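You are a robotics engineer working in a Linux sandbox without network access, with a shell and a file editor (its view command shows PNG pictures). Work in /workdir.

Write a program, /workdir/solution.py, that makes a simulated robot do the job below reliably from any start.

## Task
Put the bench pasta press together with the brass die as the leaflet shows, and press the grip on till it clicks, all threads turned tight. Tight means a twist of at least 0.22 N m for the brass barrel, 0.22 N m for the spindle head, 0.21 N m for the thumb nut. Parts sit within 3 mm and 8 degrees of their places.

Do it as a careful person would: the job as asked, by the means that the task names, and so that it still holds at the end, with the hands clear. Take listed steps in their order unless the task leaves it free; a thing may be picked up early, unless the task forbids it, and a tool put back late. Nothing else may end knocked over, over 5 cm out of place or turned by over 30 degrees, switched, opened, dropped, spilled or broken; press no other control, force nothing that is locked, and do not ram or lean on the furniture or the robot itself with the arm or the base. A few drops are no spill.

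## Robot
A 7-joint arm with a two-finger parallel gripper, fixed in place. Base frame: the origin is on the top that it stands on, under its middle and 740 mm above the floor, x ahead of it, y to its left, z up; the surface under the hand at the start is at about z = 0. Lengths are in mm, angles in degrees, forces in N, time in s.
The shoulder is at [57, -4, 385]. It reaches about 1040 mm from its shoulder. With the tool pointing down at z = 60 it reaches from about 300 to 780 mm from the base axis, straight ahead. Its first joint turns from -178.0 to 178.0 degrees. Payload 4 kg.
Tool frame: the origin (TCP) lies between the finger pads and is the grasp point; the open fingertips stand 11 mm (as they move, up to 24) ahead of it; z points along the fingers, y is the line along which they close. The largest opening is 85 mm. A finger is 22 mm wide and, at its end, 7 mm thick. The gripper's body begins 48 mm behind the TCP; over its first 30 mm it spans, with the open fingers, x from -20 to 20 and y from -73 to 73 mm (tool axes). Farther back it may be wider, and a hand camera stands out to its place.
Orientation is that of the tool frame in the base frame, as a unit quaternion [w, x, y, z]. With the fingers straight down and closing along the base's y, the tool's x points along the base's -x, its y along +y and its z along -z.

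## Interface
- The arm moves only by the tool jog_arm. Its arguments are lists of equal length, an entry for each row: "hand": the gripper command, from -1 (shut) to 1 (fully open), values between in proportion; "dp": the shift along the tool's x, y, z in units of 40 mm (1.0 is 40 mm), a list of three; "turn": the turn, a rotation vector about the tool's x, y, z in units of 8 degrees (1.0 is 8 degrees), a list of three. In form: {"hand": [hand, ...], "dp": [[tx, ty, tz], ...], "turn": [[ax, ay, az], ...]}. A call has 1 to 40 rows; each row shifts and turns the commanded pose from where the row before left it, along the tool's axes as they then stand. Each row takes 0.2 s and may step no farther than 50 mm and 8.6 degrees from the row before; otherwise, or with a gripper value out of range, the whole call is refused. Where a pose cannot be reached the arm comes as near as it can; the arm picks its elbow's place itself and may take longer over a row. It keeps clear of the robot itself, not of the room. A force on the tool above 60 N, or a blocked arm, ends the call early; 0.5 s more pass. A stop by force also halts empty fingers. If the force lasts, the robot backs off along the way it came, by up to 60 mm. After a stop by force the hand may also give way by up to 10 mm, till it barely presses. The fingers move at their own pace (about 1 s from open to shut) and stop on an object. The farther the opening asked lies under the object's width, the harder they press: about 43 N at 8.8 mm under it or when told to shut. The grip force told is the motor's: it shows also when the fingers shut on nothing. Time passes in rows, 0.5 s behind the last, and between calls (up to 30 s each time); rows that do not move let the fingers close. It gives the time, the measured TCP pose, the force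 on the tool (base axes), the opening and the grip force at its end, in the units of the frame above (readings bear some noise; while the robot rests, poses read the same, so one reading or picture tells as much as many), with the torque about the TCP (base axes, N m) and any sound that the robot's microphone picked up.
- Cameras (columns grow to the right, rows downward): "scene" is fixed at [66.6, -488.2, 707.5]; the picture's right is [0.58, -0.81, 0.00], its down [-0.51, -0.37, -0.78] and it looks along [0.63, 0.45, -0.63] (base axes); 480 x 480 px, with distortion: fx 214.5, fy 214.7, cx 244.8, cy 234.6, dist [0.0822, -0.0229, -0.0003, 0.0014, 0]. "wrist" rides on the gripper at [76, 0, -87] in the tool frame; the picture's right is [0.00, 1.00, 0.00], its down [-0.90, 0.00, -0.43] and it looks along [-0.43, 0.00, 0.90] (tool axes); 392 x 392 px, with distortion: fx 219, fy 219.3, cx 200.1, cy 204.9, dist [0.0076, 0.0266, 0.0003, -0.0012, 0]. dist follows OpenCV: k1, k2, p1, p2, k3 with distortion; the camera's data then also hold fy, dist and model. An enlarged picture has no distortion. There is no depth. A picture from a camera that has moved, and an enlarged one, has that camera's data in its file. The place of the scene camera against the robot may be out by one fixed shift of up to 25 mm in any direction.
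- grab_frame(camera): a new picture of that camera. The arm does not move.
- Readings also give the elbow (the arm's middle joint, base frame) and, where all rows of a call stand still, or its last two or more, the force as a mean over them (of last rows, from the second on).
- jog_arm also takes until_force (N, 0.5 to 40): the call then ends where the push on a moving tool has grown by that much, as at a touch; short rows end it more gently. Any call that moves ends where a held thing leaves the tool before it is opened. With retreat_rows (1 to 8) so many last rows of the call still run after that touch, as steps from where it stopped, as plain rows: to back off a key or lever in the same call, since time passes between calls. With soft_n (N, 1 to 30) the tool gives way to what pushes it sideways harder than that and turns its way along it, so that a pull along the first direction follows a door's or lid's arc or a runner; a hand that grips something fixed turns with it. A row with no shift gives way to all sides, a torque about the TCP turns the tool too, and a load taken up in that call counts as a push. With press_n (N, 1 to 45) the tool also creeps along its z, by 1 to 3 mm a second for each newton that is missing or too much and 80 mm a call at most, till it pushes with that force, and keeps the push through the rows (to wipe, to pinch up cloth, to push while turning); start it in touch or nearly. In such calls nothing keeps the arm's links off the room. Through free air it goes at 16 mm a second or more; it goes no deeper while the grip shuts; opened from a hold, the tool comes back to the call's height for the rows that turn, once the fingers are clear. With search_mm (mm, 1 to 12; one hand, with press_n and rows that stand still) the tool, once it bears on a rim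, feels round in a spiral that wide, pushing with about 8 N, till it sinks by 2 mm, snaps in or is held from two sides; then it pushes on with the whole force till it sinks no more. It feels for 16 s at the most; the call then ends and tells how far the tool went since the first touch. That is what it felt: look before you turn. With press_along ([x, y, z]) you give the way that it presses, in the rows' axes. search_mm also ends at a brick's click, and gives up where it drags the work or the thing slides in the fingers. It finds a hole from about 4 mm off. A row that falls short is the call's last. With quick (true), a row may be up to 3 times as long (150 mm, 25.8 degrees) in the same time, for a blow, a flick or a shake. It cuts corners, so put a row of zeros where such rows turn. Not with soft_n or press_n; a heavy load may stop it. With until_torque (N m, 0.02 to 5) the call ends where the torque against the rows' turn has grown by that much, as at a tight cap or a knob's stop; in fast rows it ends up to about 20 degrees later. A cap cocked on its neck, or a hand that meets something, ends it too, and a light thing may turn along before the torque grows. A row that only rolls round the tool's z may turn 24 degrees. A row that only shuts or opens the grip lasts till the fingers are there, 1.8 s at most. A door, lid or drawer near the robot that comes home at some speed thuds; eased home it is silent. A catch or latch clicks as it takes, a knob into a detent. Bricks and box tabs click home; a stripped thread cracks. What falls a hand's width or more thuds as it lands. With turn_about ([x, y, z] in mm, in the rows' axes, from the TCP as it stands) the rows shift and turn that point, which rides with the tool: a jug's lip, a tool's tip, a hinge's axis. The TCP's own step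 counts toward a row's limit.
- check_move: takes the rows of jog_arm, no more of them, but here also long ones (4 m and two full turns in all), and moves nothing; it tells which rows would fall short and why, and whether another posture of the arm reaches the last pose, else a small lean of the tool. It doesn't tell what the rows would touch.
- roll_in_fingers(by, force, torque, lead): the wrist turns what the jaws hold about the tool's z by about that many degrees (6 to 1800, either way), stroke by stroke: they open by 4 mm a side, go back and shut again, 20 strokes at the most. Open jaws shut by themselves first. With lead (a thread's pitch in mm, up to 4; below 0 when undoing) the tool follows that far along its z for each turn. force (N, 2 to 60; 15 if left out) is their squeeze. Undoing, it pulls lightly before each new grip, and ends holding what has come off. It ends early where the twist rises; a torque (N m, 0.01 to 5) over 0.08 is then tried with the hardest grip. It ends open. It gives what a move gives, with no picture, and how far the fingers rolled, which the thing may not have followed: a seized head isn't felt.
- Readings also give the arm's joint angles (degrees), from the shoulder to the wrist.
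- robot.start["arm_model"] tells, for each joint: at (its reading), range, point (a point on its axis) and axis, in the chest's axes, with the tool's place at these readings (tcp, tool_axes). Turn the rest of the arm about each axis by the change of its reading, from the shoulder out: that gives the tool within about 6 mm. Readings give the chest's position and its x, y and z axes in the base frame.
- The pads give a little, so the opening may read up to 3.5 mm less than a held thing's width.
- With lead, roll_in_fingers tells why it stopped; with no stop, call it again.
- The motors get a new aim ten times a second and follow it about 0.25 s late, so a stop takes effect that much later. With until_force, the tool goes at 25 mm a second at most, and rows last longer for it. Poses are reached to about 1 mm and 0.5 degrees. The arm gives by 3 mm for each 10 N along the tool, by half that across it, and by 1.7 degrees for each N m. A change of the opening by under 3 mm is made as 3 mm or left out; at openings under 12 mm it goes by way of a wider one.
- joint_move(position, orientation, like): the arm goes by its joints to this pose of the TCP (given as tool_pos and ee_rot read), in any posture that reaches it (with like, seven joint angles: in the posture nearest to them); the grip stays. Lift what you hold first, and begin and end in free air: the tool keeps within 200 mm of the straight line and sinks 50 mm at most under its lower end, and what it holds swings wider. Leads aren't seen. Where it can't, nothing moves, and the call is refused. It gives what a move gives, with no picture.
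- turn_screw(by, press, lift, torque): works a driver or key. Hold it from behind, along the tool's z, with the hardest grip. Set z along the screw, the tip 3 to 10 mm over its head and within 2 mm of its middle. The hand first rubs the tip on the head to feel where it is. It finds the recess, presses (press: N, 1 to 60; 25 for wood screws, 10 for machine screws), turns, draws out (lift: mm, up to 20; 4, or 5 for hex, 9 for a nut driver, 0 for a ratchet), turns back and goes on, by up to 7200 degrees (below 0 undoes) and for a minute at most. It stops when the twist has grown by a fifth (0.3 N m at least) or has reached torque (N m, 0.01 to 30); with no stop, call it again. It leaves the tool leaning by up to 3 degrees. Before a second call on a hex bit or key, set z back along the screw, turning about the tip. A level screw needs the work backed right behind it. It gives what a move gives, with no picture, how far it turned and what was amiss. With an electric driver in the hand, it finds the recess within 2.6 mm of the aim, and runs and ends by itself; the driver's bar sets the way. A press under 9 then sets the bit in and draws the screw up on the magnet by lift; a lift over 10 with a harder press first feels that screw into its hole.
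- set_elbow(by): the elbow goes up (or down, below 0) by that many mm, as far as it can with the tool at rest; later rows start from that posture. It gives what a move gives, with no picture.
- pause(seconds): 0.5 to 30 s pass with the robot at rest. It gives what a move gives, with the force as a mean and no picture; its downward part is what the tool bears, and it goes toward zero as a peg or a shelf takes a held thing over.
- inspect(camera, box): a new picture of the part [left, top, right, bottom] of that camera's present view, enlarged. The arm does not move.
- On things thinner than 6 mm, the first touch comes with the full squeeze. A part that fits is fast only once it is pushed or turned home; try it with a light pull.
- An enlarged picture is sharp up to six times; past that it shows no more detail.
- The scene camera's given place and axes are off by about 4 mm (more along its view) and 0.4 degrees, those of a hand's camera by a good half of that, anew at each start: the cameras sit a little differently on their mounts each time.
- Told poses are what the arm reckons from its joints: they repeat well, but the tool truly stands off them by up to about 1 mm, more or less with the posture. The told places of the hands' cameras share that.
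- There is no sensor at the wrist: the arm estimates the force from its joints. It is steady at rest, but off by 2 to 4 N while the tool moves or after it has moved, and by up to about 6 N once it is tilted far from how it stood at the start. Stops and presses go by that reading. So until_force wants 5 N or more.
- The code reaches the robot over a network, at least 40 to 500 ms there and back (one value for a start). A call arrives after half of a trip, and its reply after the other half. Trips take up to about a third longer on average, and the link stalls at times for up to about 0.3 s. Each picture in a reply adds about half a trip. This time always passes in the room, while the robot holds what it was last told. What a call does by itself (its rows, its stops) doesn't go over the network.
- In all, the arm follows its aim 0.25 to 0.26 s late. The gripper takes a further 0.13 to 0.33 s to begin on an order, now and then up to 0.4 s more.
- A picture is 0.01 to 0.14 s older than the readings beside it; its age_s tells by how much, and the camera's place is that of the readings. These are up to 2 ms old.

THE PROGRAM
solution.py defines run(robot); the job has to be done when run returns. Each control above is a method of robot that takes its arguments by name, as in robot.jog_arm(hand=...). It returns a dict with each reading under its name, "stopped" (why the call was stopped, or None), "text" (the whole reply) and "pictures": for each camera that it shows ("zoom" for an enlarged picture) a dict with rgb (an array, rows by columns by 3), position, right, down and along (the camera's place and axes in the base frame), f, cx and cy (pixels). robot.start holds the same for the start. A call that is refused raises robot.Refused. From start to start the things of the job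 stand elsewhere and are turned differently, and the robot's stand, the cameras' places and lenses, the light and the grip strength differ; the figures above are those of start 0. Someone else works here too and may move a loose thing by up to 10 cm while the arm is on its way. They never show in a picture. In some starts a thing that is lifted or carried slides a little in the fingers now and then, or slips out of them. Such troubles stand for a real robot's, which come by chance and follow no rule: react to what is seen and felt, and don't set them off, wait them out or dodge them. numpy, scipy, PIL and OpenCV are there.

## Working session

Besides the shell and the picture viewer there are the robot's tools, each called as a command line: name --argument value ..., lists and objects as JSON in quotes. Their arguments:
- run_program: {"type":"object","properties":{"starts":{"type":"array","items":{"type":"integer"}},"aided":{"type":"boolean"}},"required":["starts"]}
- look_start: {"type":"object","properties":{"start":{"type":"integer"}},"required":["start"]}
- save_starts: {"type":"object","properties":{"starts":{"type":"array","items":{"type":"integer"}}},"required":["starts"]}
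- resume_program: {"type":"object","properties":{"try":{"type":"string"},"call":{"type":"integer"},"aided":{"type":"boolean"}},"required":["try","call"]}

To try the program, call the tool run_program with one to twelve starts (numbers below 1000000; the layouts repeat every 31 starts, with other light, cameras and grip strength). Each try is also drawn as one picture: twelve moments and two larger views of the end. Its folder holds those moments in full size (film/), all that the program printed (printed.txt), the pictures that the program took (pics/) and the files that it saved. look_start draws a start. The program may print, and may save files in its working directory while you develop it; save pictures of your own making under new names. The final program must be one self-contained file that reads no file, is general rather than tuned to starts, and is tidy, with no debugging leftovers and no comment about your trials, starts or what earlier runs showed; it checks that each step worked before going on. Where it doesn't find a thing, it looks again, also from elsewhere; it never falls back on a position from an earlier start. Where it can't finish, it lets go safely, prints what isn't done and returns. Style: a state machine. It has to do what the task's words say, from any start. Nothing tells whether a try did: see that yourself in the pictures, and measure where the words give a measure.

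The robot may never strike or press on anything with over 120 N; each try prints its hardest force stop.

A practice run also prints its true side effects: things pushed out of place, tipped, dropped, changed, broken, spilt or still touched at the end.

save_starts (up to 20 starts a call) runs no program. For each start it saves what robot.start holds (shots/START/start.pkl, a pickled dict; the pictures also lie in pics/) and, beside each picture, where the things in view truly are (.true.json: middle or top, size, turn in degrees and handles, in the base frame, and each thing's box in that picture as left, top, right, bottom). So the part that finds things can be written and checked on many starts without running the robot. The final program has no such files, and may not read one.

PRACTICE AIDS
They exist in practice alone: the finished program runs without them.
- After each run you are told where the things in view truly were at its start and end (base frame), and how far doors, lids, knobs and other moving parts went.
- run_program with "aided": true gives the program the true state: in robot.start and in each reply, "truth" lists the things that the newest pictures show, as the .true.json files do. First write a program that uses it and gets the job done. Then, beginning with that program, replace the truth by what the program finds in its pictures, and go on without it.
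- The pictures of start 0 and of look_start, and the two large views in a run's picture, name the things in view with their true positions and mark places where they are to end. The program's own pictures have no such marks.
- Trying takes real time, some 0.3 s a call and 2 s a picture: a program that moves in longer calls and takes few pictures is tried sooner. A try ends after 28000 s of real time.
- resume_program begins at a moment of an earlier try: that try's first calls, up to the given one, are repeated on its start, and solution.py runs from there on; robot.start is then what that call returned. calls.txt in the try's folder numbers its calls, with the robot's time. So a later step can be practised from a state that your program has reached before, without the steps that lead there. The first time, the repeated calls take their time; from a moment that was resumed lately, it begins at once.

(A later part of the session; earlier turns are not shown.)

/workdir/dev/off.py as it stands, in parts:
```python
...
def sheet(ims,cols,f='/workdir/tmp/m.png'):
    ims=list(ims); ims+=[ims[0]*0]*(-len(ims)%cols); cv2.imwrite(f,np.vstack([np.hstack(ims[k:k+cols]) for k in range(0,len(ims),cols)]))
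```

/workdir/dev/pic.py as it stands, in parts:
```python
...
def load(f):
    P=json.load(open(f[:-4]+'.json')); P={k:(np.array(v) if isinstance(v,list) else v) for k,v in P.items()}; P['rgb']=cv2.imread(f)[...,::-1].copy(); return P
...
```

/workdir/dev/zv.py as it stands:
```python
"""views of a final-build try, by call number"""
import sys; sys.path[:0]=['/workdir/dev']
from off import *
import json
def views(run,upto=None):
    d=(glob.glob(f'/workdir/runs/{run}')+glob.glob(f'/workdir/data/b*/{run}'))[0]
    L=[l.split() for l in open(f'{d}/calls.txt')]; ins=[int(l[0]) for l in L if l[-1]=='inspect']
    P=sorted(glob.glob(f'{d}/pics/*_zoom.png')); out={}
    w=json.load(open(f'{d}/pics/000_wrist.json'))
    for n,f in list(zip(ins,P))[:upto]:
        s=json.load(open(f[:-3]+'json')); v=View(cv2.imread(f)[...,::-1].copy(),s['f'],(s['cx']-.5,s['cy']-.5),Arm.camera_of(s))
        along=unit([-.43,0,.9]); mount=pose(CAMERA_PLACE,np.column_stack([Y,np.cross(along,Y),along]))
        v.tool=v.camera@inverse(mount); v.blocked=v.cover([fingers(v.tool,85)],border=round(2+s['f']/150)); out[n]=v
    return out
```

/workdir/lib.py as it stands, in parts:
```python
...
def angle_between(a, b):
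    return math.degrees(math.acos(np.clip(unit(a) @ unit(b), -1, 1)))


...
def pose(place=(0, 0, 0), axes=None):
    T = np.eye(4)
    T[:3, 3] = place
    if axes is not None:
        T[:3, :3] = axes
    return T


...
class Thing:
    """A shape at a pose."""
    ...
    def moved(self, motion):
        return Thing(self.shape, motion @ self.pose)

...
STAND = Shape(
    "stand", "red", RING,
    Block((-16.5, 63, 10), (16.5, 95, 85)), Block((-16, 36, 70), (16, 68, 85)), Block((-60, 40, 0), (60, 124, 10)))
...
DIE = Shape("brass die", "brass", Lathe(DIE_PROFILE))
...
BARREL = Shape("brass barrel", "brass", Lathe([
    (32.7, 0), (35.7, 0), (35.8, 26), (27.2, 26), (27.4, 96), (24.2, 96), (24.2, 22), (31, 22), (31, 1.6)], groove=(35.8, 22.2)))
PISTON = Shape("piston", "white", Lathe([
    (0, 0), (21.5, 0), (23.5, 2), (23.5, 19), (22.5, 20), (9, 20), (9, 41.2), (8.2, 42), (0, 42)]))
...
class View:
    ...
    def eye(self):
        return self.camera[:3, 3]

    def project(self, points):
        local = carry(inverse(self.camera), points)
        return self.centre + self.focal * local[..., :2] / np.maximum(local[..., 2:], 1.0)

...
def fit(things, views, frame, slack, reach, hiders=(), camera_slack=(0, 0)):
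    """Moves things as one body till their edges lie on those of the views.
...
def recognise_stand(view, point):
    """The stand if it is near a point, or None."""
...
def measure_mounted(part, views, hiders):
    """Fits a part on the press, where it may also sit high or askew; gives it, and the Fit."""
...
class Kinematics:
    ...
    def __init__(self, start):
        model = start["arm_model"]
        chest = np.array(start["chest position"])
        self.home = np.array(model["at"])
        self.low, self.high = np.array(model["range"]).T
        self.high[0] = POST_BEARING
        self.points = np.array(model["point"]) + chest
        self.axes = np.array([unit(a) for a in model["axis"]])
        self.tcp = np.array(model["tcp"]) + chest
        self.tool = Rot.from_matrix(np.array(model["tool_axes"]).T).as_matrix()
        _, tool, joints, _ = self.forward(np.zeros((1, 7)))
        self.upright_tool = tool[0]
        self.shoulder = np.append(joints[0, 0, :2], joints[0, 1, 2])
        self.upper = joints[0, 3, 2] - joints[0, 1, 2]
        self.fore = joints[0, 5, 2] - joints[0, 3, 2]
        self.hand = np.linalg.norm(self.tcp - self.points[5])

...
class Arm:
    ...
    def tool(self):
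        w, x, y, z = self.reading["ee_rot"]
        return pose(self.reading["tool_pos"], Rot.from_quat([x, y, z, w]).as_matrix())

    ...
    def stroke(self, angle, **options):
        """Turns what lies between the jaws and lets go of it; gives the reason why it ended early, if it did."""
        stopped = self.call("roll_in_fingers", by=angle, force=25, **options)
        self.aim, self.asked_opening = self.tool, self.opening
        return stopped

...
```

```bash
cd /workdir; cat /tmp/bash_jobs.1000/af8c7ff15baa/stdout /tmp/bash_jobs.1000/af8c7ff15baa/stderr
```

```text
blank runs [] prints ['print("The press is together: its threads are tight and ', 'print(f"Not done: {\', \'.join(missing) or \'tidying up\'}; ']
     31 True
1962a1963,1979
>     def press_down(self, part, depth, done):
>         """Lowers the shut fingers onto a part, or up to `depth` into it, and pushes harder and harder till `done` says so."""
>         arm = self.arm
>         arm.set_opening(0)
>         touch = part.place + Z * (part.shape.height + fingertip(0))
>         q, _ = self.model.postures([pose(touch + Z * 30, turn(Z, side) @ DOWN) for side in range(0, 360, 30)])
>         self.travel(q, self.model.effort(q, arm.joints))
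>         above = pose(touch + self.sight_stack(self.picture_of(part), part.middle, [part]) + Z * 8, arm.aim[:3, :3])
>         arm.glide(above)
>         if arm.glide(pose(-Z * (8 + depth)) @ above, 10, until_force=6):
>             for push in (12, 20, 28, 36, 45):
>                 if not done():
>                     arm.jog(np.zeros((6, 6)), press_n=push)
>             if not done():
>                 arm.glide(pose(-Z * 2.5) @ arm.aim, 5)
>         arm.glide(pose(Z * 30) @ above, 40)
> 
1976a1994
>     UNJAM = auto()
2229,2230c2247,2248
<         push = planner.push(part, arm.joints, 4) or planner.push(part, arm.joints, REST.height + 3)
<         if push is None:
---
>         push = part.middle[2] < 70 and (planner.push(part, arm.joints, 4) or planner.push(part, arm.joints, REST.height + 3))
>         if not push:
2326a2345,2346
>         if shown and shape is PISTON and seen.place[2] < step.entry - PISTON.height:
>             return self.detour(State.UNJAM, "the piston has jammed in the barrel")
2347a2368,2374
>     def unjam(self):
>         """Pushes a piston that has stuck askew in the barrel down onto the die."""
>         step = STEP_OF[PISTON]
>         stem = step.home + PISTON.height
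>         self.press_down(self.bench.mounted[BARREL], step.entry - stem + 2, lambda: self.arm.tool[2, 3] < stem + fingertip(0) + 1)
>         return State.CHECK
> 
2364,2379c2391,2393
<             arm.set_opening(0)
<             touch = grip.place + Z * (GRIP.height + fingertip(0))
<             q, _ = self.model.postures([pose(touch + Z * 30, turn(Z, side) @ DOWN) for side in range(0, 360, 30)])
<             self.travel(q, self.model.effort(q, arm.joints))
<             above = pose(touch + self.sight_stack(self.picture_of(grip), grip.middle, [grip]) + Z * 8, arm.aim[:3, :3])
<             arm.glide(above)
<             if not arm.glide(pose(-Z * 18) @ above, 10, until_force=6):
<                 raise Setback("the fingers did not meet the grip")
<             for push in (12, 20, 28, 36, 45):
<                 if not clicked():
<                     arm.jog(np.zeros((6, 6)), press_n=push)
<             if not clicked():
<                 arm.glide(pose(-Z * 2.5) @ arm.aim, 5)
<             arm.glide(pose(Z * 30) @ above, 40)
<             if not clicked():
<                 raise Setback("the grip did not click")
---
>             self.press_down(grip, 10, clicked)
>         if not clicked():
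>             raise Setback("the grip did not click")
```

```bash
cd /workdir; cp solution.py data/final_e.py; rm -rf data/src_e; cp -r src data/src_e; md5sum solution.py; grep -c '#D' solution.py; grep -n "open(\|pickle\|truth" solution.py
```

```text
884c6186868cf233c425af867ef7027c  solution.py
0
```

run_program --starts '[245,251,252,253,254,255,256,257,258,259,260,261]'

```text
start 245: the program ran to its end; ended at 1353 s after 425 calls; force stops 0; side effects: none; picture: runs/078_start245/film.png
truly, at the start (base frame, mm): brass die middle [153.0, 304.0, 9.0], turned 19.0 degrees; piston middle [18.0, 345.0, 21.0], turned -2.0 degrees; crank arm middle [498.0, 311.0, 14.0], turned 171.0 degrees; brass barrel middle [329.0, 186.0, 33.0], turned -78.0 degrees; spindle head middle [647.0, 232.0, 19.0], turned -143.0 degrees; thumb nut middle [563.0, 251.0, 10.0], turned 7.0 degrees; wooden grip middle [438.0, 106.0, 13.0], turned 20.0 degrees; crank rest middle [492.0, 215.0, 6.0], turned 0.0 degrees; leaflet middle [302.0, 593.0, 133.0], turned 3.0 degrees
truly, at the end (base frame, mm): crank arm middle [331.0, 306.0, 258.0], turned 8.0 degrees; brass barrel middle [290.0, 300.0, 138.0], turned 135.0 degrees; spindle head middle [290.0, 300.0, 220.0], turned -81.0 degrees; thumb nut middle [290.0, 300.0, 264.0], turned -5.0 degrees; wooden grip middle [377.0, 313.0, 280.0], turned -61.0 degrees; crank rest middle [492.0, 215.0, 6.0], turned 0.0 degrees; leaflet middle [302.0, 593.0, 133.0], turned 3.0 degrees
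The press is together: its threads are tight and the grip has clicked on.

start 251: the program ran to its end; ended at 1166 s after 419 calls; force stops 0; side effects: none; picture: runs/078_start251/film.png
truly, at the start (base frame, mm): brass die middle [287.0, 303.0, 9.0], turned -22.0 degrees; piston middle [120.0, 325.0, 21.0], turned -11.0 degrees; crank arm middle [759.0, 103.0, 14.0], turned -63.0 degrees; brass barrel middle [470.0, 208.0, 33.0], turned 127.0 degrees; spindle head middle [555.0, 392.0, 19.0], turned 122.0 degrees; thumb nut middle [609.0, 319.0, 10.0], turned -60.0 degrees; wooden grip middle [681.0, 292.0, 13.0], turned -46.0 degrees; leaflet middle [356.0, 560.0, 133.0], turned 2.0 degrees; crank rest middle [642.0, 165.0, 6.0], turned 0.0 degrees; blue die middle [170.0, 160.0, 9.0], turned 0.0 degrees
truly, at the end (base frame, mm): crank arm middle [472.0, 223.0, 258.0], turned -41.0 degrees; brass barrel middle [440.0, 250.0, 138.0], turned -64.0 degrees; spindle head middle [440.0, 250.0, 220.0], turned 49.0 degrees; thumb nut middle [440.0, 250.0, 264.0], turned -90.0 degrees; wooden grip middle [506.0, 192.0, 280.0], turned -78.0 degrees; crank rest middle [642.0, 165.0, 6.0], turned 0.0 degrees
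The press is together: its threads are tight and the grip has clicked on.

start 252: the program ran to its end; ended at 1153 s after 403 calls; force stops 0; side effects: none; picture: runs/078_start252/film.png
truly, at the start (base frame, mm): brass die middle [471.0, -283.0, 9.0], turned -79.0 degrees; piston middle [319.0, 273.0, 21.0], turned 58.0 degrees; crank arm middle [574.0, 52.0, 14.0], turned 140.0 degrees; brass barrel middle [253.0, 171.0, 33.0], turned 142.0 degrees; spindle head middle [633.0, -144.0, 19.0], turned -44.0 degrees; thumb nut middle [375.0, -47.0, 10.0], turned 77.0 degrees; wooden grip middle [684.0, -227.0, 13.0], turned -139.0 degrees; crank rest middle [571.0, -266.0, 6.0], turned -45.0 degrees; leaflet middle [669.0, 191.0, 133.0], turned -42.0 degrees; blue die middle [233.0, 64.0, 9.0], turned -45.0 degrees
truly, at the end (base frame, mm): crank arm middle [509.0, -100.0, 258.0], turned -60.0 degrees; brass barrel middle [488.0, -64.0, 138.0], turned -103.0 degrees; spindle head middle [488.0, -64.0, 220.0], turned 31.0 degrees; thumb nut middle [488.0, -64.0, 264.0], turned 65.0 degrees; wooden grip middle [533.0, -139.0, 280.0], turned -117.0 degrees; crank rest middle [571.0, -266.0, 6.0], turned -45.0 degrees
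The press is together: its threads are tight and the grip has clicked on.

start 253: the program ran to its end; ended at 1286 s after 383 calls; force stops 0; side effects: none; picture: runs/078_start253/film.png
truly, at the start (base frame, mm): brass die middle [167.0, 306.0, 9.0], turned -32.0 degrees; piston middle [339.0, 240.0, 21.0], turned 122.0 degrees; crank arm middle [602.0, 118.0, 14.0], turned 36.0 degrees; brass barrel middle [79.0, 508.0, 33.0], turned -111.0 degrees; spindle head middle [789.0, 307.0, 19.0], turned -1.0 degrees; thumb nut middle [457.0, 260.0, 10.0], turned 121.0 degrees; wooden grip middle [533.0, 338.0, 13.0], turned 85.0 degrees; leaflet middle [477.0, 583.0, 133.0], turned -5.0 degrees; crank rest middle [592.0, 215.0, 6.0], turned 0.0 degrees; blue die middle [120.0, 210.0, 9.0], turned 0.0 degrees
truly, at the end (base frame, mm): crank arm middle [426.0, 279.0, 258.0], turned -31.0 degrees; brass barrel middle [390.0, 300.0, 138.0], turned 165.0 degrees; spindle head middle [390.0, 300.0, 220.0], turned 60.0 degrees; thumb nut middle [390.0, 300.0, 264.0], turned 98.0 degrees; wooden grip middle [465.0, 255.0, 280.0], turned 163.0 degrees; crank rest middle [592.0, 215.0, 6.0], turned 0.0 degrees
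The press is together: its threads are tight and the grip has clicked on.

start 254: the program ran to its end; ended at 1240 s after 418 calls; force stops 0; side effects: none; picture: runs/078_start254/film.png
truly, at the start (base frame, mm): brass die middle [2.0, 450.0, 9.0], turned -167.0 degrees; piston middle [145.0, 318.0, 21.0], turned -116.0 degrees; crank arm middle [649.0, 218.0, 14.0], turned -106.0 degrees; brass barrel middle [228.0, 281.0, 33.0], turned -90.0 degrees; spindle head middle [738.0, 168.0, 19.0], turned -129.0 degrees; thumb nut middle [749.0, 402.0, 10.0], turned 82.0 degrees; wooden grip middle [459.0, 354.0, 13.0], turned -62.0 degrees; crank rest middle [569.0, 260.0, 6.0], turned 18.0 degrees; leaflet middle [390.0, 600.0, 133.0], turned 4.0 degrees
truly, at the end (base frame, mm): crank arm middle [377.0, 319.0, 258.0], turned 27.0 degrees; brass barrel middle [340.0, 300.0, 138.0], turned -78.0 degrees; spindle head middle [340.0, 300.0, 220.0], turned 118.0 degrees; thumb nut middle [340.0, 300.0, 264.0], turned 27.0 degrees; wooden grip middle [418.0, 340.0, 280.0], turned -61.0 degrees; leaflet middle [390.0, 600.0, 133.0], turned 4.0 degrees
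The press is together: its threads are tight and the grip has clicked on.

start 255: the program ran to its end; ended at 1289 s after 370 calls; force stops 0; side effects: none; picture: runs/078_start255/film.png
truly, at the start (base frame, mm): brass die middle [748.0, 319.0, 9.0], turned -180.0 degrees; piston middle [638.0, 104.0, 21.0], turned -51.0 degrees; crank arm middle [458.0, -37.0, 14.0], turned -72.0 degrees; brass barrel middle [710.0, 197.0, 33.0], turned 36.0 degrees; spindle head middle [483.0, 244.0, 19.0], turned 113.0 degrees; thumb nut middle [234.0, 105.0, 10.0], turned 26.0 degrees; wooden grip middle [402.0, -166.0, 13.0], turned -151.0 degrees; leaflet middle [738.0, -54.0, 133.0], turned -141.0 degrees; crank rest middle [369.0, -72.0, 6.0], turned -119.0 degrees; blue die middle [629.0, 332.0, 9.0], turned -135.0 degrees
truly, at the end (base frame, mm): crank arm middle [468.0, 54.0, 258.0], turned -146.0 degrees; brass barrel middle [502.0, 78.0, 138.0], turned 150.0 degrees; spindle head middle [502.0, 78.0, 220.0], turned -55.0 degrees; thumb nut middle [502.0, 78.0, 264.0], turned -74.0 degrees; wooden grip middle [430.0, 28.0, 280.0], turned -90.0 degrees; crank rest middle [369.0, -72.0, 6.0], turned -119.0 degrees
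The press is together: its threads are tight and the grip has clicked on.

start 256: the program ran to its end; ended at 1338 s after 386 calls; force stops 0; side effects: none; picture: runs/078_start256/film.png
truly, at the start (base frame, mm): brass die middle [177.0, 427.0, 9.0], turned 11.0 degrees; piston middle [222.0, 321.0, 21.0], turned 41.0 degrees; crank arm middle [535.0, 444.0, 14.0], turned 149.0 degrees; brass barrel middle [372.0, 227.0, 33.0], turned -12.0 degrees; spindle head middle [763.0, 221.0, 19.0], turned -36.0 degrees; thumb nut middle [518.0, 287.0, 10.0], turned 113.0 degrees; wooden grip middle [524.0, 49.0, 13.0], turned -96.0 degrees; crank rest middle [592.0, 215.0, 6.0], turned 0.0 degrees; blue die middle [120.0, 210.0, 9.0], turned 0.0 degrees
truly, at the end (base frame, mm): crank arm middle [431.0, 291.0, 258.0], turned -13.0 degrees; brass barrel middle [390.0, 300.0, 138.0], turned 136.0 degrees; spindle head middle [390.0, 300.0, 220.0], turned 168.0 degrees; thumb nut middle [390.0, 300.0, 264.0], turned 125.0 degrees; wooden grip middle [476.0, 281.0, 280.0], turned -62.0 degrees; crank rest middle [592.0, 215.0, 6.0], turned 0.0 degrees
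The press is together: its threads are tight and the grip has clicked on.

start 257: the program ran to its end; ended at 1372 s after 483 calls; force stops 0; side effects: none; picture: runs/078_start257/film.png
truly, at the start (base frame, mm): brass die middle [254.0, 367.0, 9.0], turned 159.0 degrees; piston middle [244.0, 197.0, 21.0], turned -134.0 degrees; crank arm middle [647.0, 315.0, 23.0], turned 172.0 degrees; brass barrel middle [358.0, 39.0, 33.0], turned 120.0 degrees; spindle head middle [487.0, 254.0, 19.0], turned -174.0 degrees; thumb nut middle [350.0, 258.0, 10.0], turned 49.0 degrees; wooden grip middle [753.0, 279.0, 13.0], turned 140.0 degrees; leaflet middle [488.0, 555.0, 133.0], turned -11.0 degrees; crank rest middle [602.0, 299.0, 6.0], turned -38.0 degrees; blue die middle [120.0, 210.0, 9.0], turned 0.0 degrees
truly, at the end (base frame, mm): crank arm middle [432.0, 299.0, 258.0], turned -2.0 degrees; brass barrel middle [390.0, 300.0, 138.0], turned -60.0 degrees; spindle head middle [390.0, 300.0, 220.0], turned -91.0 degrees; thumb nut middle [390.0, 300.0, 264.0], turned 63.0 degrees; wooden grip middle [478.0, 297.0, 280.0], turned 109.0 degrees; leaflet middle [488.0, 555.0, 133.0], turned -11.0 degrees; crank rest middle [602.0, 299.0, 6.0], turned -38.0 degrees
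The press is together: its threads are tight and the grip has clicked on.

start 258: the program ran to its end; ended at 1261 s after 406 calls; force stops 0; side effects: none; picture: runs/078_start258/film.png
truly, at the start (base frame, mm): brass die middle [38.0, 371.0, 9.0], turned -16.0 degrees; piston middle [383.0, 233.0, 21.0], turned -15.0 degrees; crank arm middle [727.0, 143.0, 14.0], turned -77.0 degrees; brass barrel middle [162.0, 311.0, 33.0], turned 25.0 degrees; spindle head middle [473.0, 252.0, 19.0], turned -118.0 degrees; thumb nut middle [620.0, 159.0, 10.0], turned -179.0 degrees; wooden grip middle [524.0, 389.0, 13.0], turned 98.0 degrees; leaflet middle [320.0, 562.0, 133.0], turned 6.0 degrees; blue die middle [120.0, 210.0, 9.0], turned 0.0 degrees
truly, at the end (base frame, mm): crank arm middle [431.0, 291.0, 258.0], turned -12.0 degrees; brass barrel middle [390.0, 300.0, 138.0], turned -45.0 degrees; spindle head middle [390.0, 300.0, 220.0], turned -101.0 degrees; thumb nut middle [390.0, 300.0, 264.0], turned 156.0 degrees; wooden grip middle [476.0, 281.0, 280.0], turned 113.0 degrees; crank rest middle [592.0, 215.0, 6.0], turned 0.0 degrees
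The press is together: its threads are tight and the grip has clicked on.

start 259: the program ran to its end; ended at 1243 s after 437 calls; force stops 0; side effects: none; picture: runs/078_start259/film.png
truly, at the start (base frame, mm): brass die middle [296.0, -185.0, 9.0], turned 104.0 degrees; piston middle [387.0, -187.0, 21.0], turned 160.0 degrees; crank arm middle [70.0, -409.0, 14.0], turned -25.0 degrees; brass barrel middle [281.0, -79.0, 33.0], turned -9.0 degrees; spindle head middle [136.0, -284.0, 19.0], turned -70.0 degrees; thumb nut middle [220.0, -425.0, 10.0], turned 127.0 degrees; wooden grip middle [318.0, -540.0, 13.0], turned -98.0 degrees; crank rest middle [165.0, -542.0, 6.0], turned -90.0 degrees; leaflet middle [550.0, -341.0, 133.0], turned -89.0 degrees; blue die middle [160.0, -70.0, 9.0], turned -90.0 degrees
truly, at the end (base frame, mm): crank arm middle [259.0, -381.0, 258.0], turned -78.0 degrees; brass barrel middle [250.0, -340.0, 138.0], turned -134.0 degrees; spindle head middle [250.0, -340.0, 220.0], turned -167.0 degrees; thumb nut middle [250.0, -340.0, 264.0], turned 131.0 degrees; wooden grip middle [269.0, -426.0, 280.0], turned 164.0 degrees; leaflet middle [550.0, -341.0, 133.0], turned -89.0 degrees; crank rest middle [165.0, -542.0, 6.0], turned -90.0 degrees
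The press is together: its threads are tight and the grip has clicked on.

start 260: the program ran to its end; ended at 1166 s after 402 calls; force stops 0; side effects: none; picture: runs/078_start260/film.png
truly, at the start (base frame, mm): brass die middle [608.0, 339.0, 9.0], turned -7.0 degrees; piston middle [789.0, 383.0, 21.0], turned 60.0 degrees; crank arm middle [394.0, -158.0, 14.0], turned -57.0 degrees; brass barrel middle [700.0, 259.0, 33.0], turned 57.0 degrees; spindle head middle [453.0, -20.0, 19.0], turned 75.0 degrees; thumb nut middle [607.0, 201.0, 10.0], turned -77.0 degrees; wooden grip middle [421.0, 269.0, 13.0], turned 75.0 degrees; crank rest middle [370.0, 66.0, 6.0], turned -135.0 degrees
truly, at the end (base frame, mm): crank arm middle [536.0, 129.0, 258.0], turned -152.0 degrees; brass barrel middle [573.0, 148.0, 138.0], turned -76.0 degrees; spindle head middle [573.0, 148.0, 220.0], turned -62.0 degrees; thumb nut middle [573.0, 148.0, 264.0], turned -82.0 degrees; wooden grip middle [495.0, 108.0, 280.0], turned 111.0 degrees; crank rest middle [370.0, 66.0, 6.0], turned -135.0 degrees
The press is together: its threads are tight and the grip has clicked on.

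start 261: the program ran to its end; ended at 1321 s after 438 calls; force stops 0; side effects: none; picture: runs/078_start261/film.png
truly, at the start (base frame, mm): brass die middle [340.0, 154.0, 9.0], turned 4.0 degrees; piston middle [220.0, 204.0, 21.0], turned 0.0 degrees; crank arm middle [624.0, 235.0, 14.0], turned 166.0 degrees; brass barrel middle [317.0, 6.0, 33.0], turned 68.0 degrees; spindle head middle [679.0, 358.0, 19.0], turned -154.0 degrees; thumb nut middle [499.0, 161.0, 10.0], turned 174.0 degrees; wooden grip middle [761.0, 161.0, 13.0], turned 89.0 degrees; crank rest middle [592.0, 115.0, 6.0], turned 0.0 degrees
truly, at the end (base frame, mm): crank arm middle [430.0, 211.0, 258.0], turned 15.0 degrees; brass barrel middle [390.0, 200.0, 138.0], turned 117.0 degrees; spindle head middle [390.0, 200.0, 220.0], turned -74.0 degrees; thumb nut middle [390.0, 200.0, 264.0], turned 169.0 degrees; wooden grip middle [475.0, 223.0, 280.0], turned 102.0 degrees; leaflet middle [394.0, 507.0, 133.0], turned 2.0 degrees
The press is together: its threads are tight and the grip has clicked on.
```

```bash
cd /workdir; md5sum solution.py data/final_e.py runs/078_start261/solution.py; for d in runs/078_*; do echo $(basename $d) pauses: $(grep pause $d/calls.txt | awk '{print $1}' | tr '\n' ' '); done; cat dev/pauses.py; ls runs/078_start251/film
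```

```text
884c6186868cf233c425af867ef7027c  solution.py
884c6186868cf233c425af867ef7027c  data/final_e.py
884c6186868cf233c425af867ef7027c  runs/078_start261/solution.py
078_start245 pauses:
078_start251 pauses: 93
078_start252 pauses:
078_start253 pauses:
078_start254 pauses:
078_start255 pauses:
078_start256 pauses:
078_start257 pauses: 52 195
078_start258 pauses: 133
078_start259 pauses:
078_start260 pauses:
078_start261 pauses:
import glob,cv2,sys,numpy as np
# pauses.py RUN..: for each pause, the zoom pictures before it and after it, and the calls that led to it
rows=[]
for run in sys.argv[1:]:
    L=[l.split() for l in open(f'/workdir/runs/{run}/calls.txt')]
    ins=[int(l[0]) for l in L if l[-1]=='inspect']; P=sorted(glob.glob(f'/workdir/runs/{run}/pics/*_zoom.png'))
    for p in [int(l[0]) for l in L if l[-1]=='pause']:
        print(run,p,' '.join(l[-1][:4] for l in L[p-9:p+5]))
        k=sum(n<p for n in ins); ims=[]
        for i in range(k-3,k+4):
            im=cv2.resize(cv2.imread(P[min(i,len(P)-1)]),(170,170),interpolation=cv2.INTER_AREA)
            cv2.putText(im,f'{run[-3:]}:{ins[min(i,len(P)-1)]}',(3,14),0,.5,(0,255,255) if i<k else (0,0,255),1); ims.append(im)
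        rows.append(np.hstack(ims))
cv2.imwrite('/workdir/tmp/m.png',np.vstack(rows))
00_0s.png
01_55s.png
02_95s.png
03_120s.png
04_172s.png
05_251s.png
06_358s.png
07_510s.png
08_720s.png
09_847s.png
10_999s.png
11_1166s.png
```

```bash
cd /workdir; python dev/pauses.py 078_start251 078_start257 078_start258
```

```text
078_start251 93 insp jog_ insp jog_ jog_ jog_ insp jog_ paus join join join join insp
078_start257 52 insp jog_ jog_ jog_ jog_ insp join join paus jog_ join insp insp insp
078_start257 195 insp jog_ join insp jog_ jog_ jog_ jog_ paus jog_ join join join insp
078_start258 133 insp jog_ join insp jog_ jog_ jog_ jog_ paus jog_ jog_ join join join
```

View /workdir/tmp/m.png

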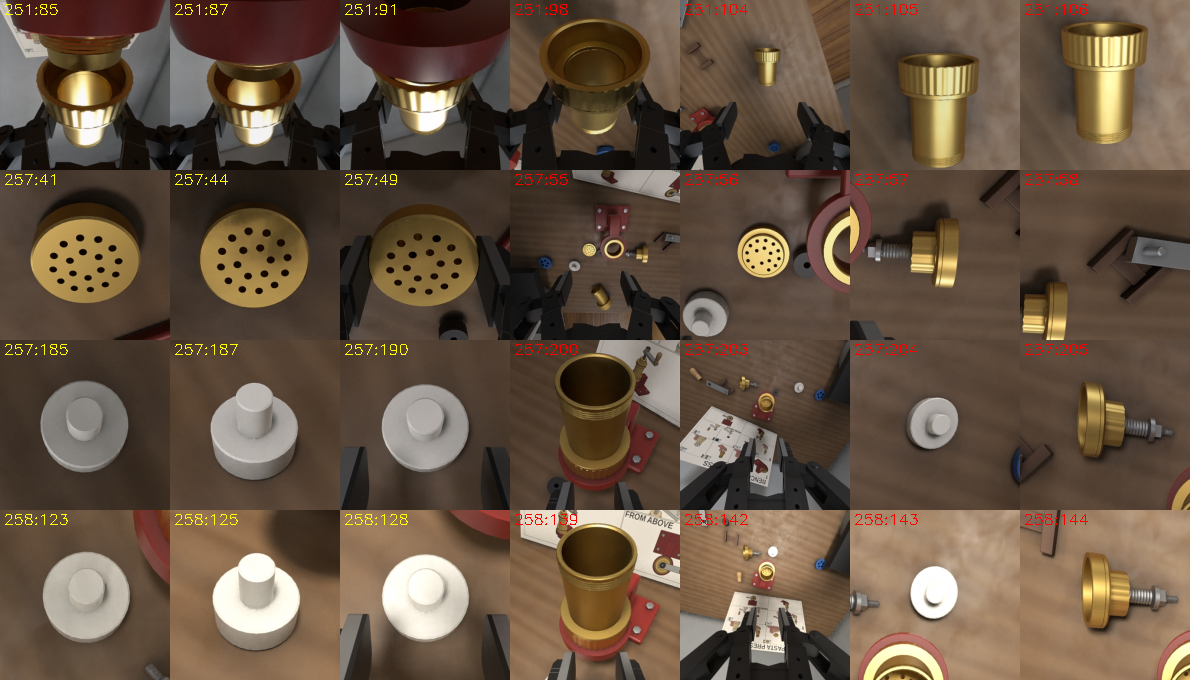

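```bash
cd /workdir; cat > tmp/ends.py <<'EOF'
import sys; sys.path[:0]=['/workdir/dev']
from zv import *
import re
rows=[];ends=[]
for d in sorted(glob.glob('/workdir/runs/078_*')):
    run=d.split('/')[-1]
    L=[l.split() for l in open(f'{d}/calls.txt')]; ins=[int(l[0]) for l in L if l[-1]=='inspect']
    P=sorted(glob.glob(f'{d}/pics/*_zoom.png')); J={n:json.load(open(f[:-3]+'json')) for n,f in zip(ins,P)}
    rolls=[int(l[0]) for l in L if l[-1]=='roll_in_fingers']
    groups=[[rolls[0]]]
    for r in rolls[1:]:
        if any(groups[-1][-1]<n<r for n in ins): groups.append([r])
        else: groups[-1].append(r)
    c=np.array(J[ins[7]]['position'])
    # the last steep close look into the bore between the barrel's and the head's screwing
    S=[n for n in ins if groups[0][-1]<n<groups[1][0] and J[n]['along'][2]<-.85 and 270<J[n]['position'][2]<330 and J[n]['f']>700]
    ref=J[[n for n in ins if n<groups[0][0]][-1]]
    best=None
    for n in S:
        im=cv2.imread(P[ins.index(n)]); h=im.shape[0]; b,g,r=im[...,0].astype(float),im[...,1].astype(float),im[...,2].astype(float)
        yy,xx=np.mgrid[:h,:h]; rr=np.hypot(yy-h/2,xx-h/2)/h
        brass=(g+8>1.5*(b+8))
        if brass[(rr>.36)&(rr<.44)].mean()>.35 and brass[rr<.1].mean()<.5: best=n
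    print(run,[len(g) for g in groups],'piston look',best)
    im=cv2.resize(cv2.imread(P[ins.index(best or S[-1])]),(250,250),interpolation=cv2.INTER_AREA); im=(255*(im/255.)**.7).astype('u1')
    cv2.putText(im,f'{run[-3:]}:{best}',(3,14),0,.5,(0,255,255),1); rows.append(im)
    im=cv2.resize(cv2.imread(P[-1]),(250,250),interpolation=cv2.INTER_AREA); cv2.putText(im,f'{run[-3:]} last',(3,14),0,.5,(0,255,255),1); ends.append(im)
sheet(rows+ends,6)
EOF
python tmp/ends.py
```

```text
078_start245 [8, 9, 14, 2] piston look None
078_start251 [8, 8, 14, 2] piston look None
078_start252 [8, 8, 14, 2] piston look None
078_start253 [9, 8, 14, 2] piston look None
078_start254 [8, 9, 14, 2] piston look None
078_start255 [8, 8, 14, 2] piston look None
078_start256 [8, 9, 14, 2] piston look None
078_start257 [8, 8, 14, 2] piston look None
078_start258 [8, 8, 14, 2] piston look None
078_start259 [8, 8, 14, 2] piston look None
078_start260 [9, 9, 14, 2] piston look None
078_start261 [8, 9, 14, 2] piston look None
```

View /workdir/tmp/m.png

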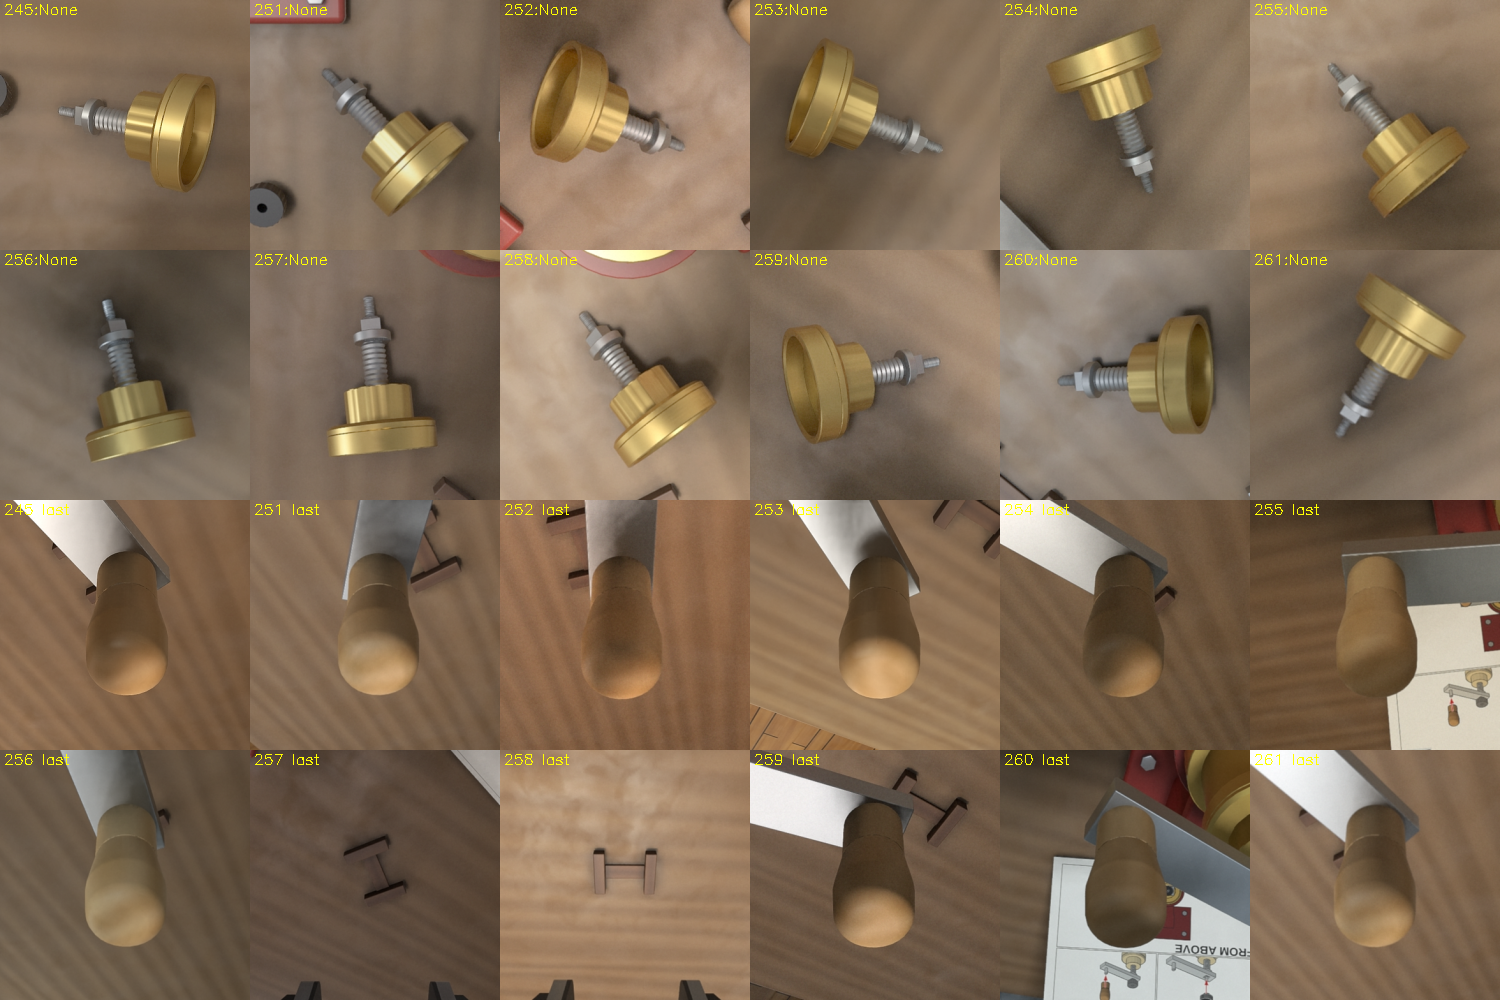

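View /workdir/runs/078_start257/film.png

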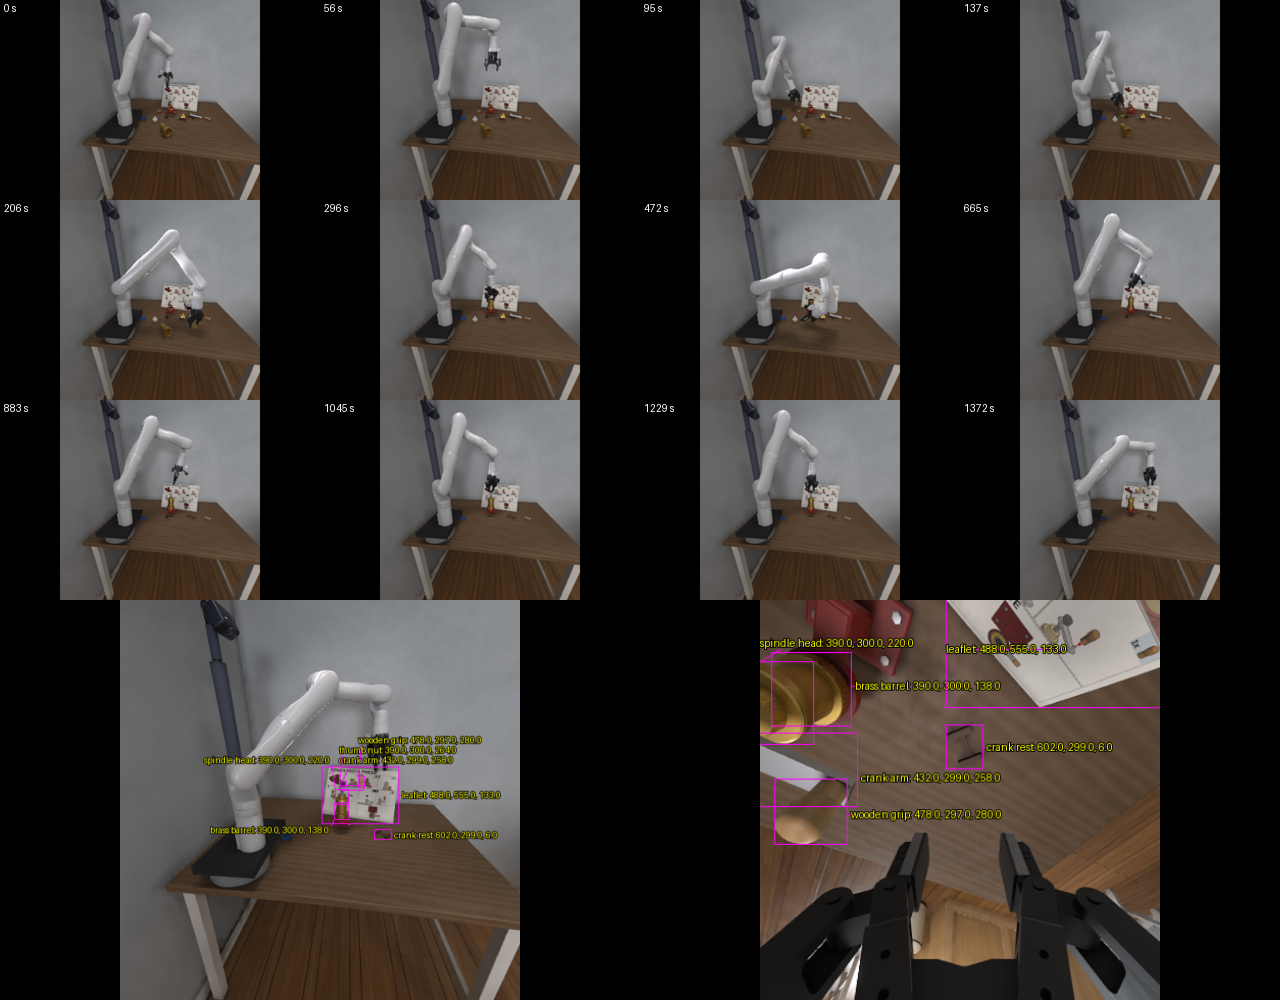

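```bash
cd /workdir; cat > tmp/ends.py <<'EOF'
import sys; sys.path[:0]=['/workdir/dev']
from zv import *
C={245:(290,300),251:(440,250),252:(488,-64),253:(390,300),254:(340,300),255:(502,78),256:(390,300),257:(390,300),258:(390,300),259:(250,-340),260:(573,148),261:(390,200)}
pis=[];die=[]
for k,c in C.items():
    run=f'078_start{k}'; V=views(run); c=np.array([*c,0.])
    L=[l.split() for l in open(f'/workdir/runs/{run}/calls.txt')]; rolls=[int(l[0]) for l in L if l[-1]=='roll_in_fingers']
    second=next(r for p,r in zip(rolls,rolls[1:]) if any(p<n<r for n in V))
    aimed=lambda v,p:np.linalg.norm(v.project(p)-np.array(v.rgb.shape[1::-1])/2)<25 and 120<np.linalg.norm(v.eye-p)<230
    n=[n for n,v in V.items() if rolls[0]<n<second and aimed(v,c+Z*133) and angle_between(v.eye-c-Z*133,Z)<20][-1]
    m=[n for n,v in V.items() if n<rolls[0] and aimed(v,c+Z*103) and v.focal>900][-1]
    st=Thing(STAND,pose(c)); ba=Thing(BARREL,pose(c+Z*90)); p=Thing(PISTON,pose(c+Z*112))
    seen,r=measure_mounted(p,[V[n],V[n]],[ba]); print(k,n,round(r.score,2),seen.place-p.place,round(angle_between(seen.axis,Z),1))
    for out,i in ((pis,n),(die,m)):
        im=cv2.resize(V[i].rgb[...,::-1],(250,250),interpolation=cv2.INTER_AREA); im=(255*(im/255.)**.7).astype('u1'); cv2.putText(im,f'{k}:{i}',(3,14),0,.5,(0,255,255),1); out.append(im)
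sheet(pis+die,6)
EOF
python tmp/ends.py
```

```text
Traceback (most recent call last):
  File "/workdir/tmp/ends.py", line 11, in <module>
    m=[n for n,v in V.items() if n<rolls[0] and aimed(v,c+Z*103) and v.focal>900][-1]
      ~~~~~~~~~~~~~~~~~~~~~~~~~~~~~~~~~~~~~~~~~~~~~~~~~~~~~~~~~~~~~~~~~~~~~~~~~~~^^^^
IndexError: list index out of range
```

View /workdir/tmp/m.png

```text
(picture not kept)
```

```bash
cd /workdir; python - <<'EOF'
s=open('tmp/ends.py').read()
s=s.replace("m=[n for n,v in V.items() if n<rolls[0] and aimed(v,c+Z*103) and v.focal>900][-1]",
"m=[n for n,v in V.items() if 17<n<rolls[0] and aimed(v,c+Z*103) and angle_between(v.eye-c-Z*103,Z)<50 and np.linalg.norm(v.tool[:2,3]-c[:2])>30][0]")
open('tmp/ends.py','w').write(s)
EOF
rm tmp/m.png; python tmp/ends.py
```

```text
Traceback (most recent call last):
  File "/workdir/tmp/ends.py", line 11, in <module>
    m=[n for n,v in V.items() if 17<n<rolls[0] and aimed(v,c+Z*103) and angle_between(v.eye-c-Z*103,Z)<50 and np.linalg.norm(v.tool[:2,3]-c[:2])>30][0]
      ~~~~~~~~~~~~~~~~~~~~~~~~~~~~~~~~~~~~~~~~~~~~~~~~~~~~~~~~~~~~~~~~~~~~~~~~~~~~~~~~~~~~~~~~~~~~~~~~~~~~~~~~~~~~~~~~~~~~~~~~~~~~~~~~~~~~~~~~~~~~~~^^^
IndexError: list index out of range
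```

```bash
cd /workdir; python - <<'EOF'
s=open('tmp/ends.py').read()
i=s.index("    m=[n for"); j=s.index("\n",i)
s=s[:i]+"""    kind={int(l[0]):l[-1] for l in L}
    m=[n for n,v in V.items() if 17<n<rolls[0] and kind[n-1]=='joint_move' and 'jog_arm' in (kind[n-2],kind[n-3],kind[n-4]) and v.focal>700
       and np.linalg.norm(v.project(c+Z*103)-np.array(v.rgb.shape[1::-1])/2)<60 and np.linalg.norm(v.tool[:3,3]-c-Z*103)>62][0]"""+s[j:]
open('tmp/ends.py','w').write(s)
EOF
python tmp/ends.py && ls -l tmp/m.png
```

```text
245 161 0.95 [ 3.6 -0.1 -2.4] 0.3
251 195 0.93 [-1.1  2.  -1.6] 0.3
252 154 0.91 [-1.  -0.6 -5.9] 0.1
253 148 0.95 [ 0.6 -0.5 -4.1] 0.1
254 158 0.56 [-2.9  2.5  0.6] 1.1
255 157 0.91 [ 1.5  2.1 -2.1] 0.2
256 148 0.85 [-0.5  3.7 -2.2] 0.3
257 241 0.93 [ 0.7 -0.7 -3.4] 0.3
258 179 0.84 [-0.4  1.2 -3. ] 0.1Traceback (most recent call last):
  File "/workdir/tmp/ends.py", line 10, in <module>
    n=[n for n,v in V.items() if rolls[0]<n<second and aimed(v,c+Z*133) and angle_between(v.eye-c-Z*133,Z)<20][-1]
      ~~~~~~~~~~~~~~~~~~~~~~~~~~~~~~~~~~~~~~~~~~~~~~~~~~~~~~~~~~~~~~~~~~~~~~~~~~~~~~~~~~~~~~~~~~~~~~~~~~~~~~~~^^^^
IndexError: list index out of range
```

```bash
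cd /workdir; cat > tmp/ends.py <<'EOF'
import sys; sys.path[:0]=['/workdir/dev']
from zv import *
C={245:(290,300),251:(440,250),252:(488,-64),253:(390,300),254:(340,300),255:(502,78),256:(390,300),257:(390,300),258:(390,300),259:(250,-340),260:(573,148),261:(390,200)}
pis=[];die=[]
for k,c in C.items():
    run=f'078_start{k}'; V=views(run); c=np.array([*c,0.]); N=list(V)
    L=[l.split() for l in open(f'/workdir/runs/{run}/calls.txt')]; kind={int(l[0]):l[-1] for l in L}; rolls=[n for n in kind if kind[n]=='roll_in_fingers']
    i=next(i for i,n in enumerate(N) if V[n].eye[2]<300)
    st=recognise_stand(V[N[i-3]],c+Z*50); r=fit([st],[V[n] for n in N[i-2:i+3]],pose(st.place+Z*90),[8,8,0,0,0,3],5,camera_slack=(3,.4)); st=st.moved(r.motion); c=st.place
    for v in V.values(): v.camera=v.camera@r.camera
    second=next(r for p,r in zip(rolls,rolls[1:]) if any(p<n<r for n in V))
    off=lambda v,p:np.linalg.norm(v.project(p)-np.array(v.rgb.shape[1::-1])/2)
    n=[n for n,v in V.items() if rolls[0]<n<second and off(v,c+Z*133)<60 and angle_between(v.eye-c-Z*133,Z)<22 and v.focal>700 and v.eye[2]<360][-1]
    m=[n for n,v in V.items() if N[i+2]<n<rolls[0] and kind[n-1]=='joint_move' and 'jog_arm' in (kind[n-2],kind[n-3],kind[n-4]) and v.focal>700 and off(v,c+Z*103)<60 and np.linalg.norm(v.tool[:3,3]-c-Z*103)>62][0]
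    ba=Thing(BARREL,pose(c+Z*90)); out=[k]
    for t,j,h,ims in ((Thing(PISTON,pose(c+Z*112)),n,[ba],pis),(Thing(DIE,pose(c+Z*94)),m,[st],die)):
        seen,f=measure_mounted(t,[V[j]]*2,h); out+=[t.shape.name,round(f.score,2),seen.place-t.place,round(angle_between(seen.axis,Z),1)]
        im=cv2.resize(V[j].rgb[...,::-1],(250,250),interpolation=cv2.INTER_AREA); im=(255*(im/255.)**.7).astype('u1'); cv2.putText(im,f'{k}:{j}',(3,14),0,.5,(0,255,255),1); ims.append(im)
    print(*out,flush=True)
sheet(pis+die,6)
EOF
python tmp/ends.py && ls -l tmp/m.png
```

```text
Traceback (most recent call last):
  File "/workdir/tmp/ends.py", line 13, in <module>
    n=[n for n,v in V.items() if rolls[0]<n<second and off(v,c+Z*133)<60 and angle_between(v.eye-c-Z*133,Z)<22 and v.focal>700 and v.eye[2]<360][-1]
      ~~~~~~~~~~~~~~~~~~~~~~~~~~~~~~~~~~~~~~~~~~~~~~~~~~~~~~~~~~~~~~~~~~~~~~~~~~~~~~~~~~~~~~~~~~~~~~~~~~~~~~~~~~~~~~~~~~~~~~~~~~~~~~~~~~~~~~~~~~^^^^
IndexError: list index out of range
```

```bash
cd /workdir; python - <<'EOF'
import sys; sys.path[:0]=['/workdir/dev']
from zv import *
for k,c,a,b in ((245,(290,300),150,170),(259,(250,-340),150,185)):
    V=views(f'078_start{k}'); c=np.array([*c,133.])
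    for n,v in V.items():
        if a<n<b: print(k,n,round(v.focal),v.rgb.shape,v.eye,round(np.linalg.norm(v.eye-c)),round(angle_between(v.eye-c,Z)),v.project(c))
EOF
```

```text
245 153 699 (392, 392, 3) [237.4 283.7 351.9] 226 14 [197.9 112. ]
245 156 632 (392, 392, 3) [237.2 283.9 312.8] 188 17 [196.6 125.4]
245 161 682 (392, 392, 3) [290.6 299.2 302.6] 170 0 [199.8 178.5]
245 163 225 (392, 392, 3) [646.8 168.6 302.3] 416 66 [-280.3   24.5]
245 164 666 (392, 392, 3) [646.8 168.7 302.2] 416 66 [-1294.6  -204.2]
245 165 670 (392, 392, 3) [646.8 168.7 302.2] 416 66 [-1039.6  -153.1]
245 166 747 (392, 392, 3) [646.8 168.7 302.2] 416 66 [-1398.9  -240.5]
245 168 517 (392, 392, 3) [648.4 107.2 176.1] 409 84 [-1304.3  -352.3]
259 152 842 (392, 392, 3) [ 474.8 -137.8  181.1] 306 81 [ 441.1 1075.5]
259 157 623 (392, 392, 3) [ 466.1 -142.3  197.3] 300 78 [368.8 682.2]
259 161 688 (392, 392, 3) [ 338.4 -317.8  325.6] 213 25 [186.6  44.1]
259 164 627 (392, 392, 3) [ 338.7 -317.8  285.5] 178 31 [185.1  74.1]
259 169 693 (392, 392, 3) [ 249.8 -340.8  302.4] 169 0 [181.9 170.5]
259 171 225 (392, 392, 3) [  83.3 -315.3  302.8] 239 45 [337.7  24.7]
259 172 673 (392, 392, 3) [  83.3 -315.3  302.8] 239 45 [ 671.8 -210.5]
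259 173 673 (392, 392, 3) [  83.3 -315.3  302.8] 239 45 [ 364.5 -424. ]
259 174 753 (392, 392, 3) [  83.3 -315.3  302.8] 239 45 [ 658.2 -244.7]
259 176 521 (392, 392, 3) [  29.8 -347.   176.6] 225 79 [ 636.3 -370.3]
259 180 489 (392, 392, 3) [  96.8 -246.4  198.4] 191 70 [ 451.3 1142.7]
```

```bash
cd /workdir; sed -i 's/v.focal>700/v.focal>550/g' tmp/ends.py; python tmp/ends.py && ls -l tmp/m.png
```

```text
245 piston 0.94 [ 0.3  0.6 -1.4] 0.0 brass die 0.94 [ 0.9  0.5 -0.2] 0.3
251 piston 0.93 [-0.1  1.4 -1.1] 0.1 brass die 0.9 [-0.1 -0.4 -0.2] 0.4
252 piston 0.91 [-0.   1.  -1.4] 0.1 brass die 0.89 [ 0.4  0.4 -0.3] 0.3
253 piston 0.95 [ 1.  -0.3 -1.6] 0.1 brass die 0.94 [ 0.3  0.3 -0.1] 0.3
254 piston 0.57 [-1.8  0.3  1.1] 1.1 brass die 0.9 [ 0.2  0.4 -0. ] 0.3
255 piston 0.93 [ 0.2 -0.4 -1.6] 0.1 brass die 0.93 [ 0.3 -0.4 -0.3] 0.3
256 piston 0.9 [ 0.   0.7 -1.6] 0.1 brass die 0.92 [ 0.1  0.3 -0.1] 0.2
257 piston 0.93 [-0.8  0.2 -1.4] 0.1 brass die 0.91 [-0.1 -0.1  0. ] 0.0
258 piston 0.86 [-0.5 -0.2 -1.5] 0.0 brass die 0.84 [0.4 0.4 0.1] 0.3
259 piston 0.48 [ 0.6 -0.5 -1.6] 0.2 brass die 0.87 [ 0.1 -0.1 -0.1] 0.2
260 piston 0.94 [-0.1  0.2 -1.6] 0.1 brass die 0.9 [-0.2  0.1 -0.4] 0.3
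261 piston 0.65 [-1.4 -1.   1.1] 1.0 brass die 0.88 [-0.1 -0.2 -0.1] 0.3
-rw-r--r-- 1 agent agent 2050559 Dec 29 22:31 tmp/m.png
```

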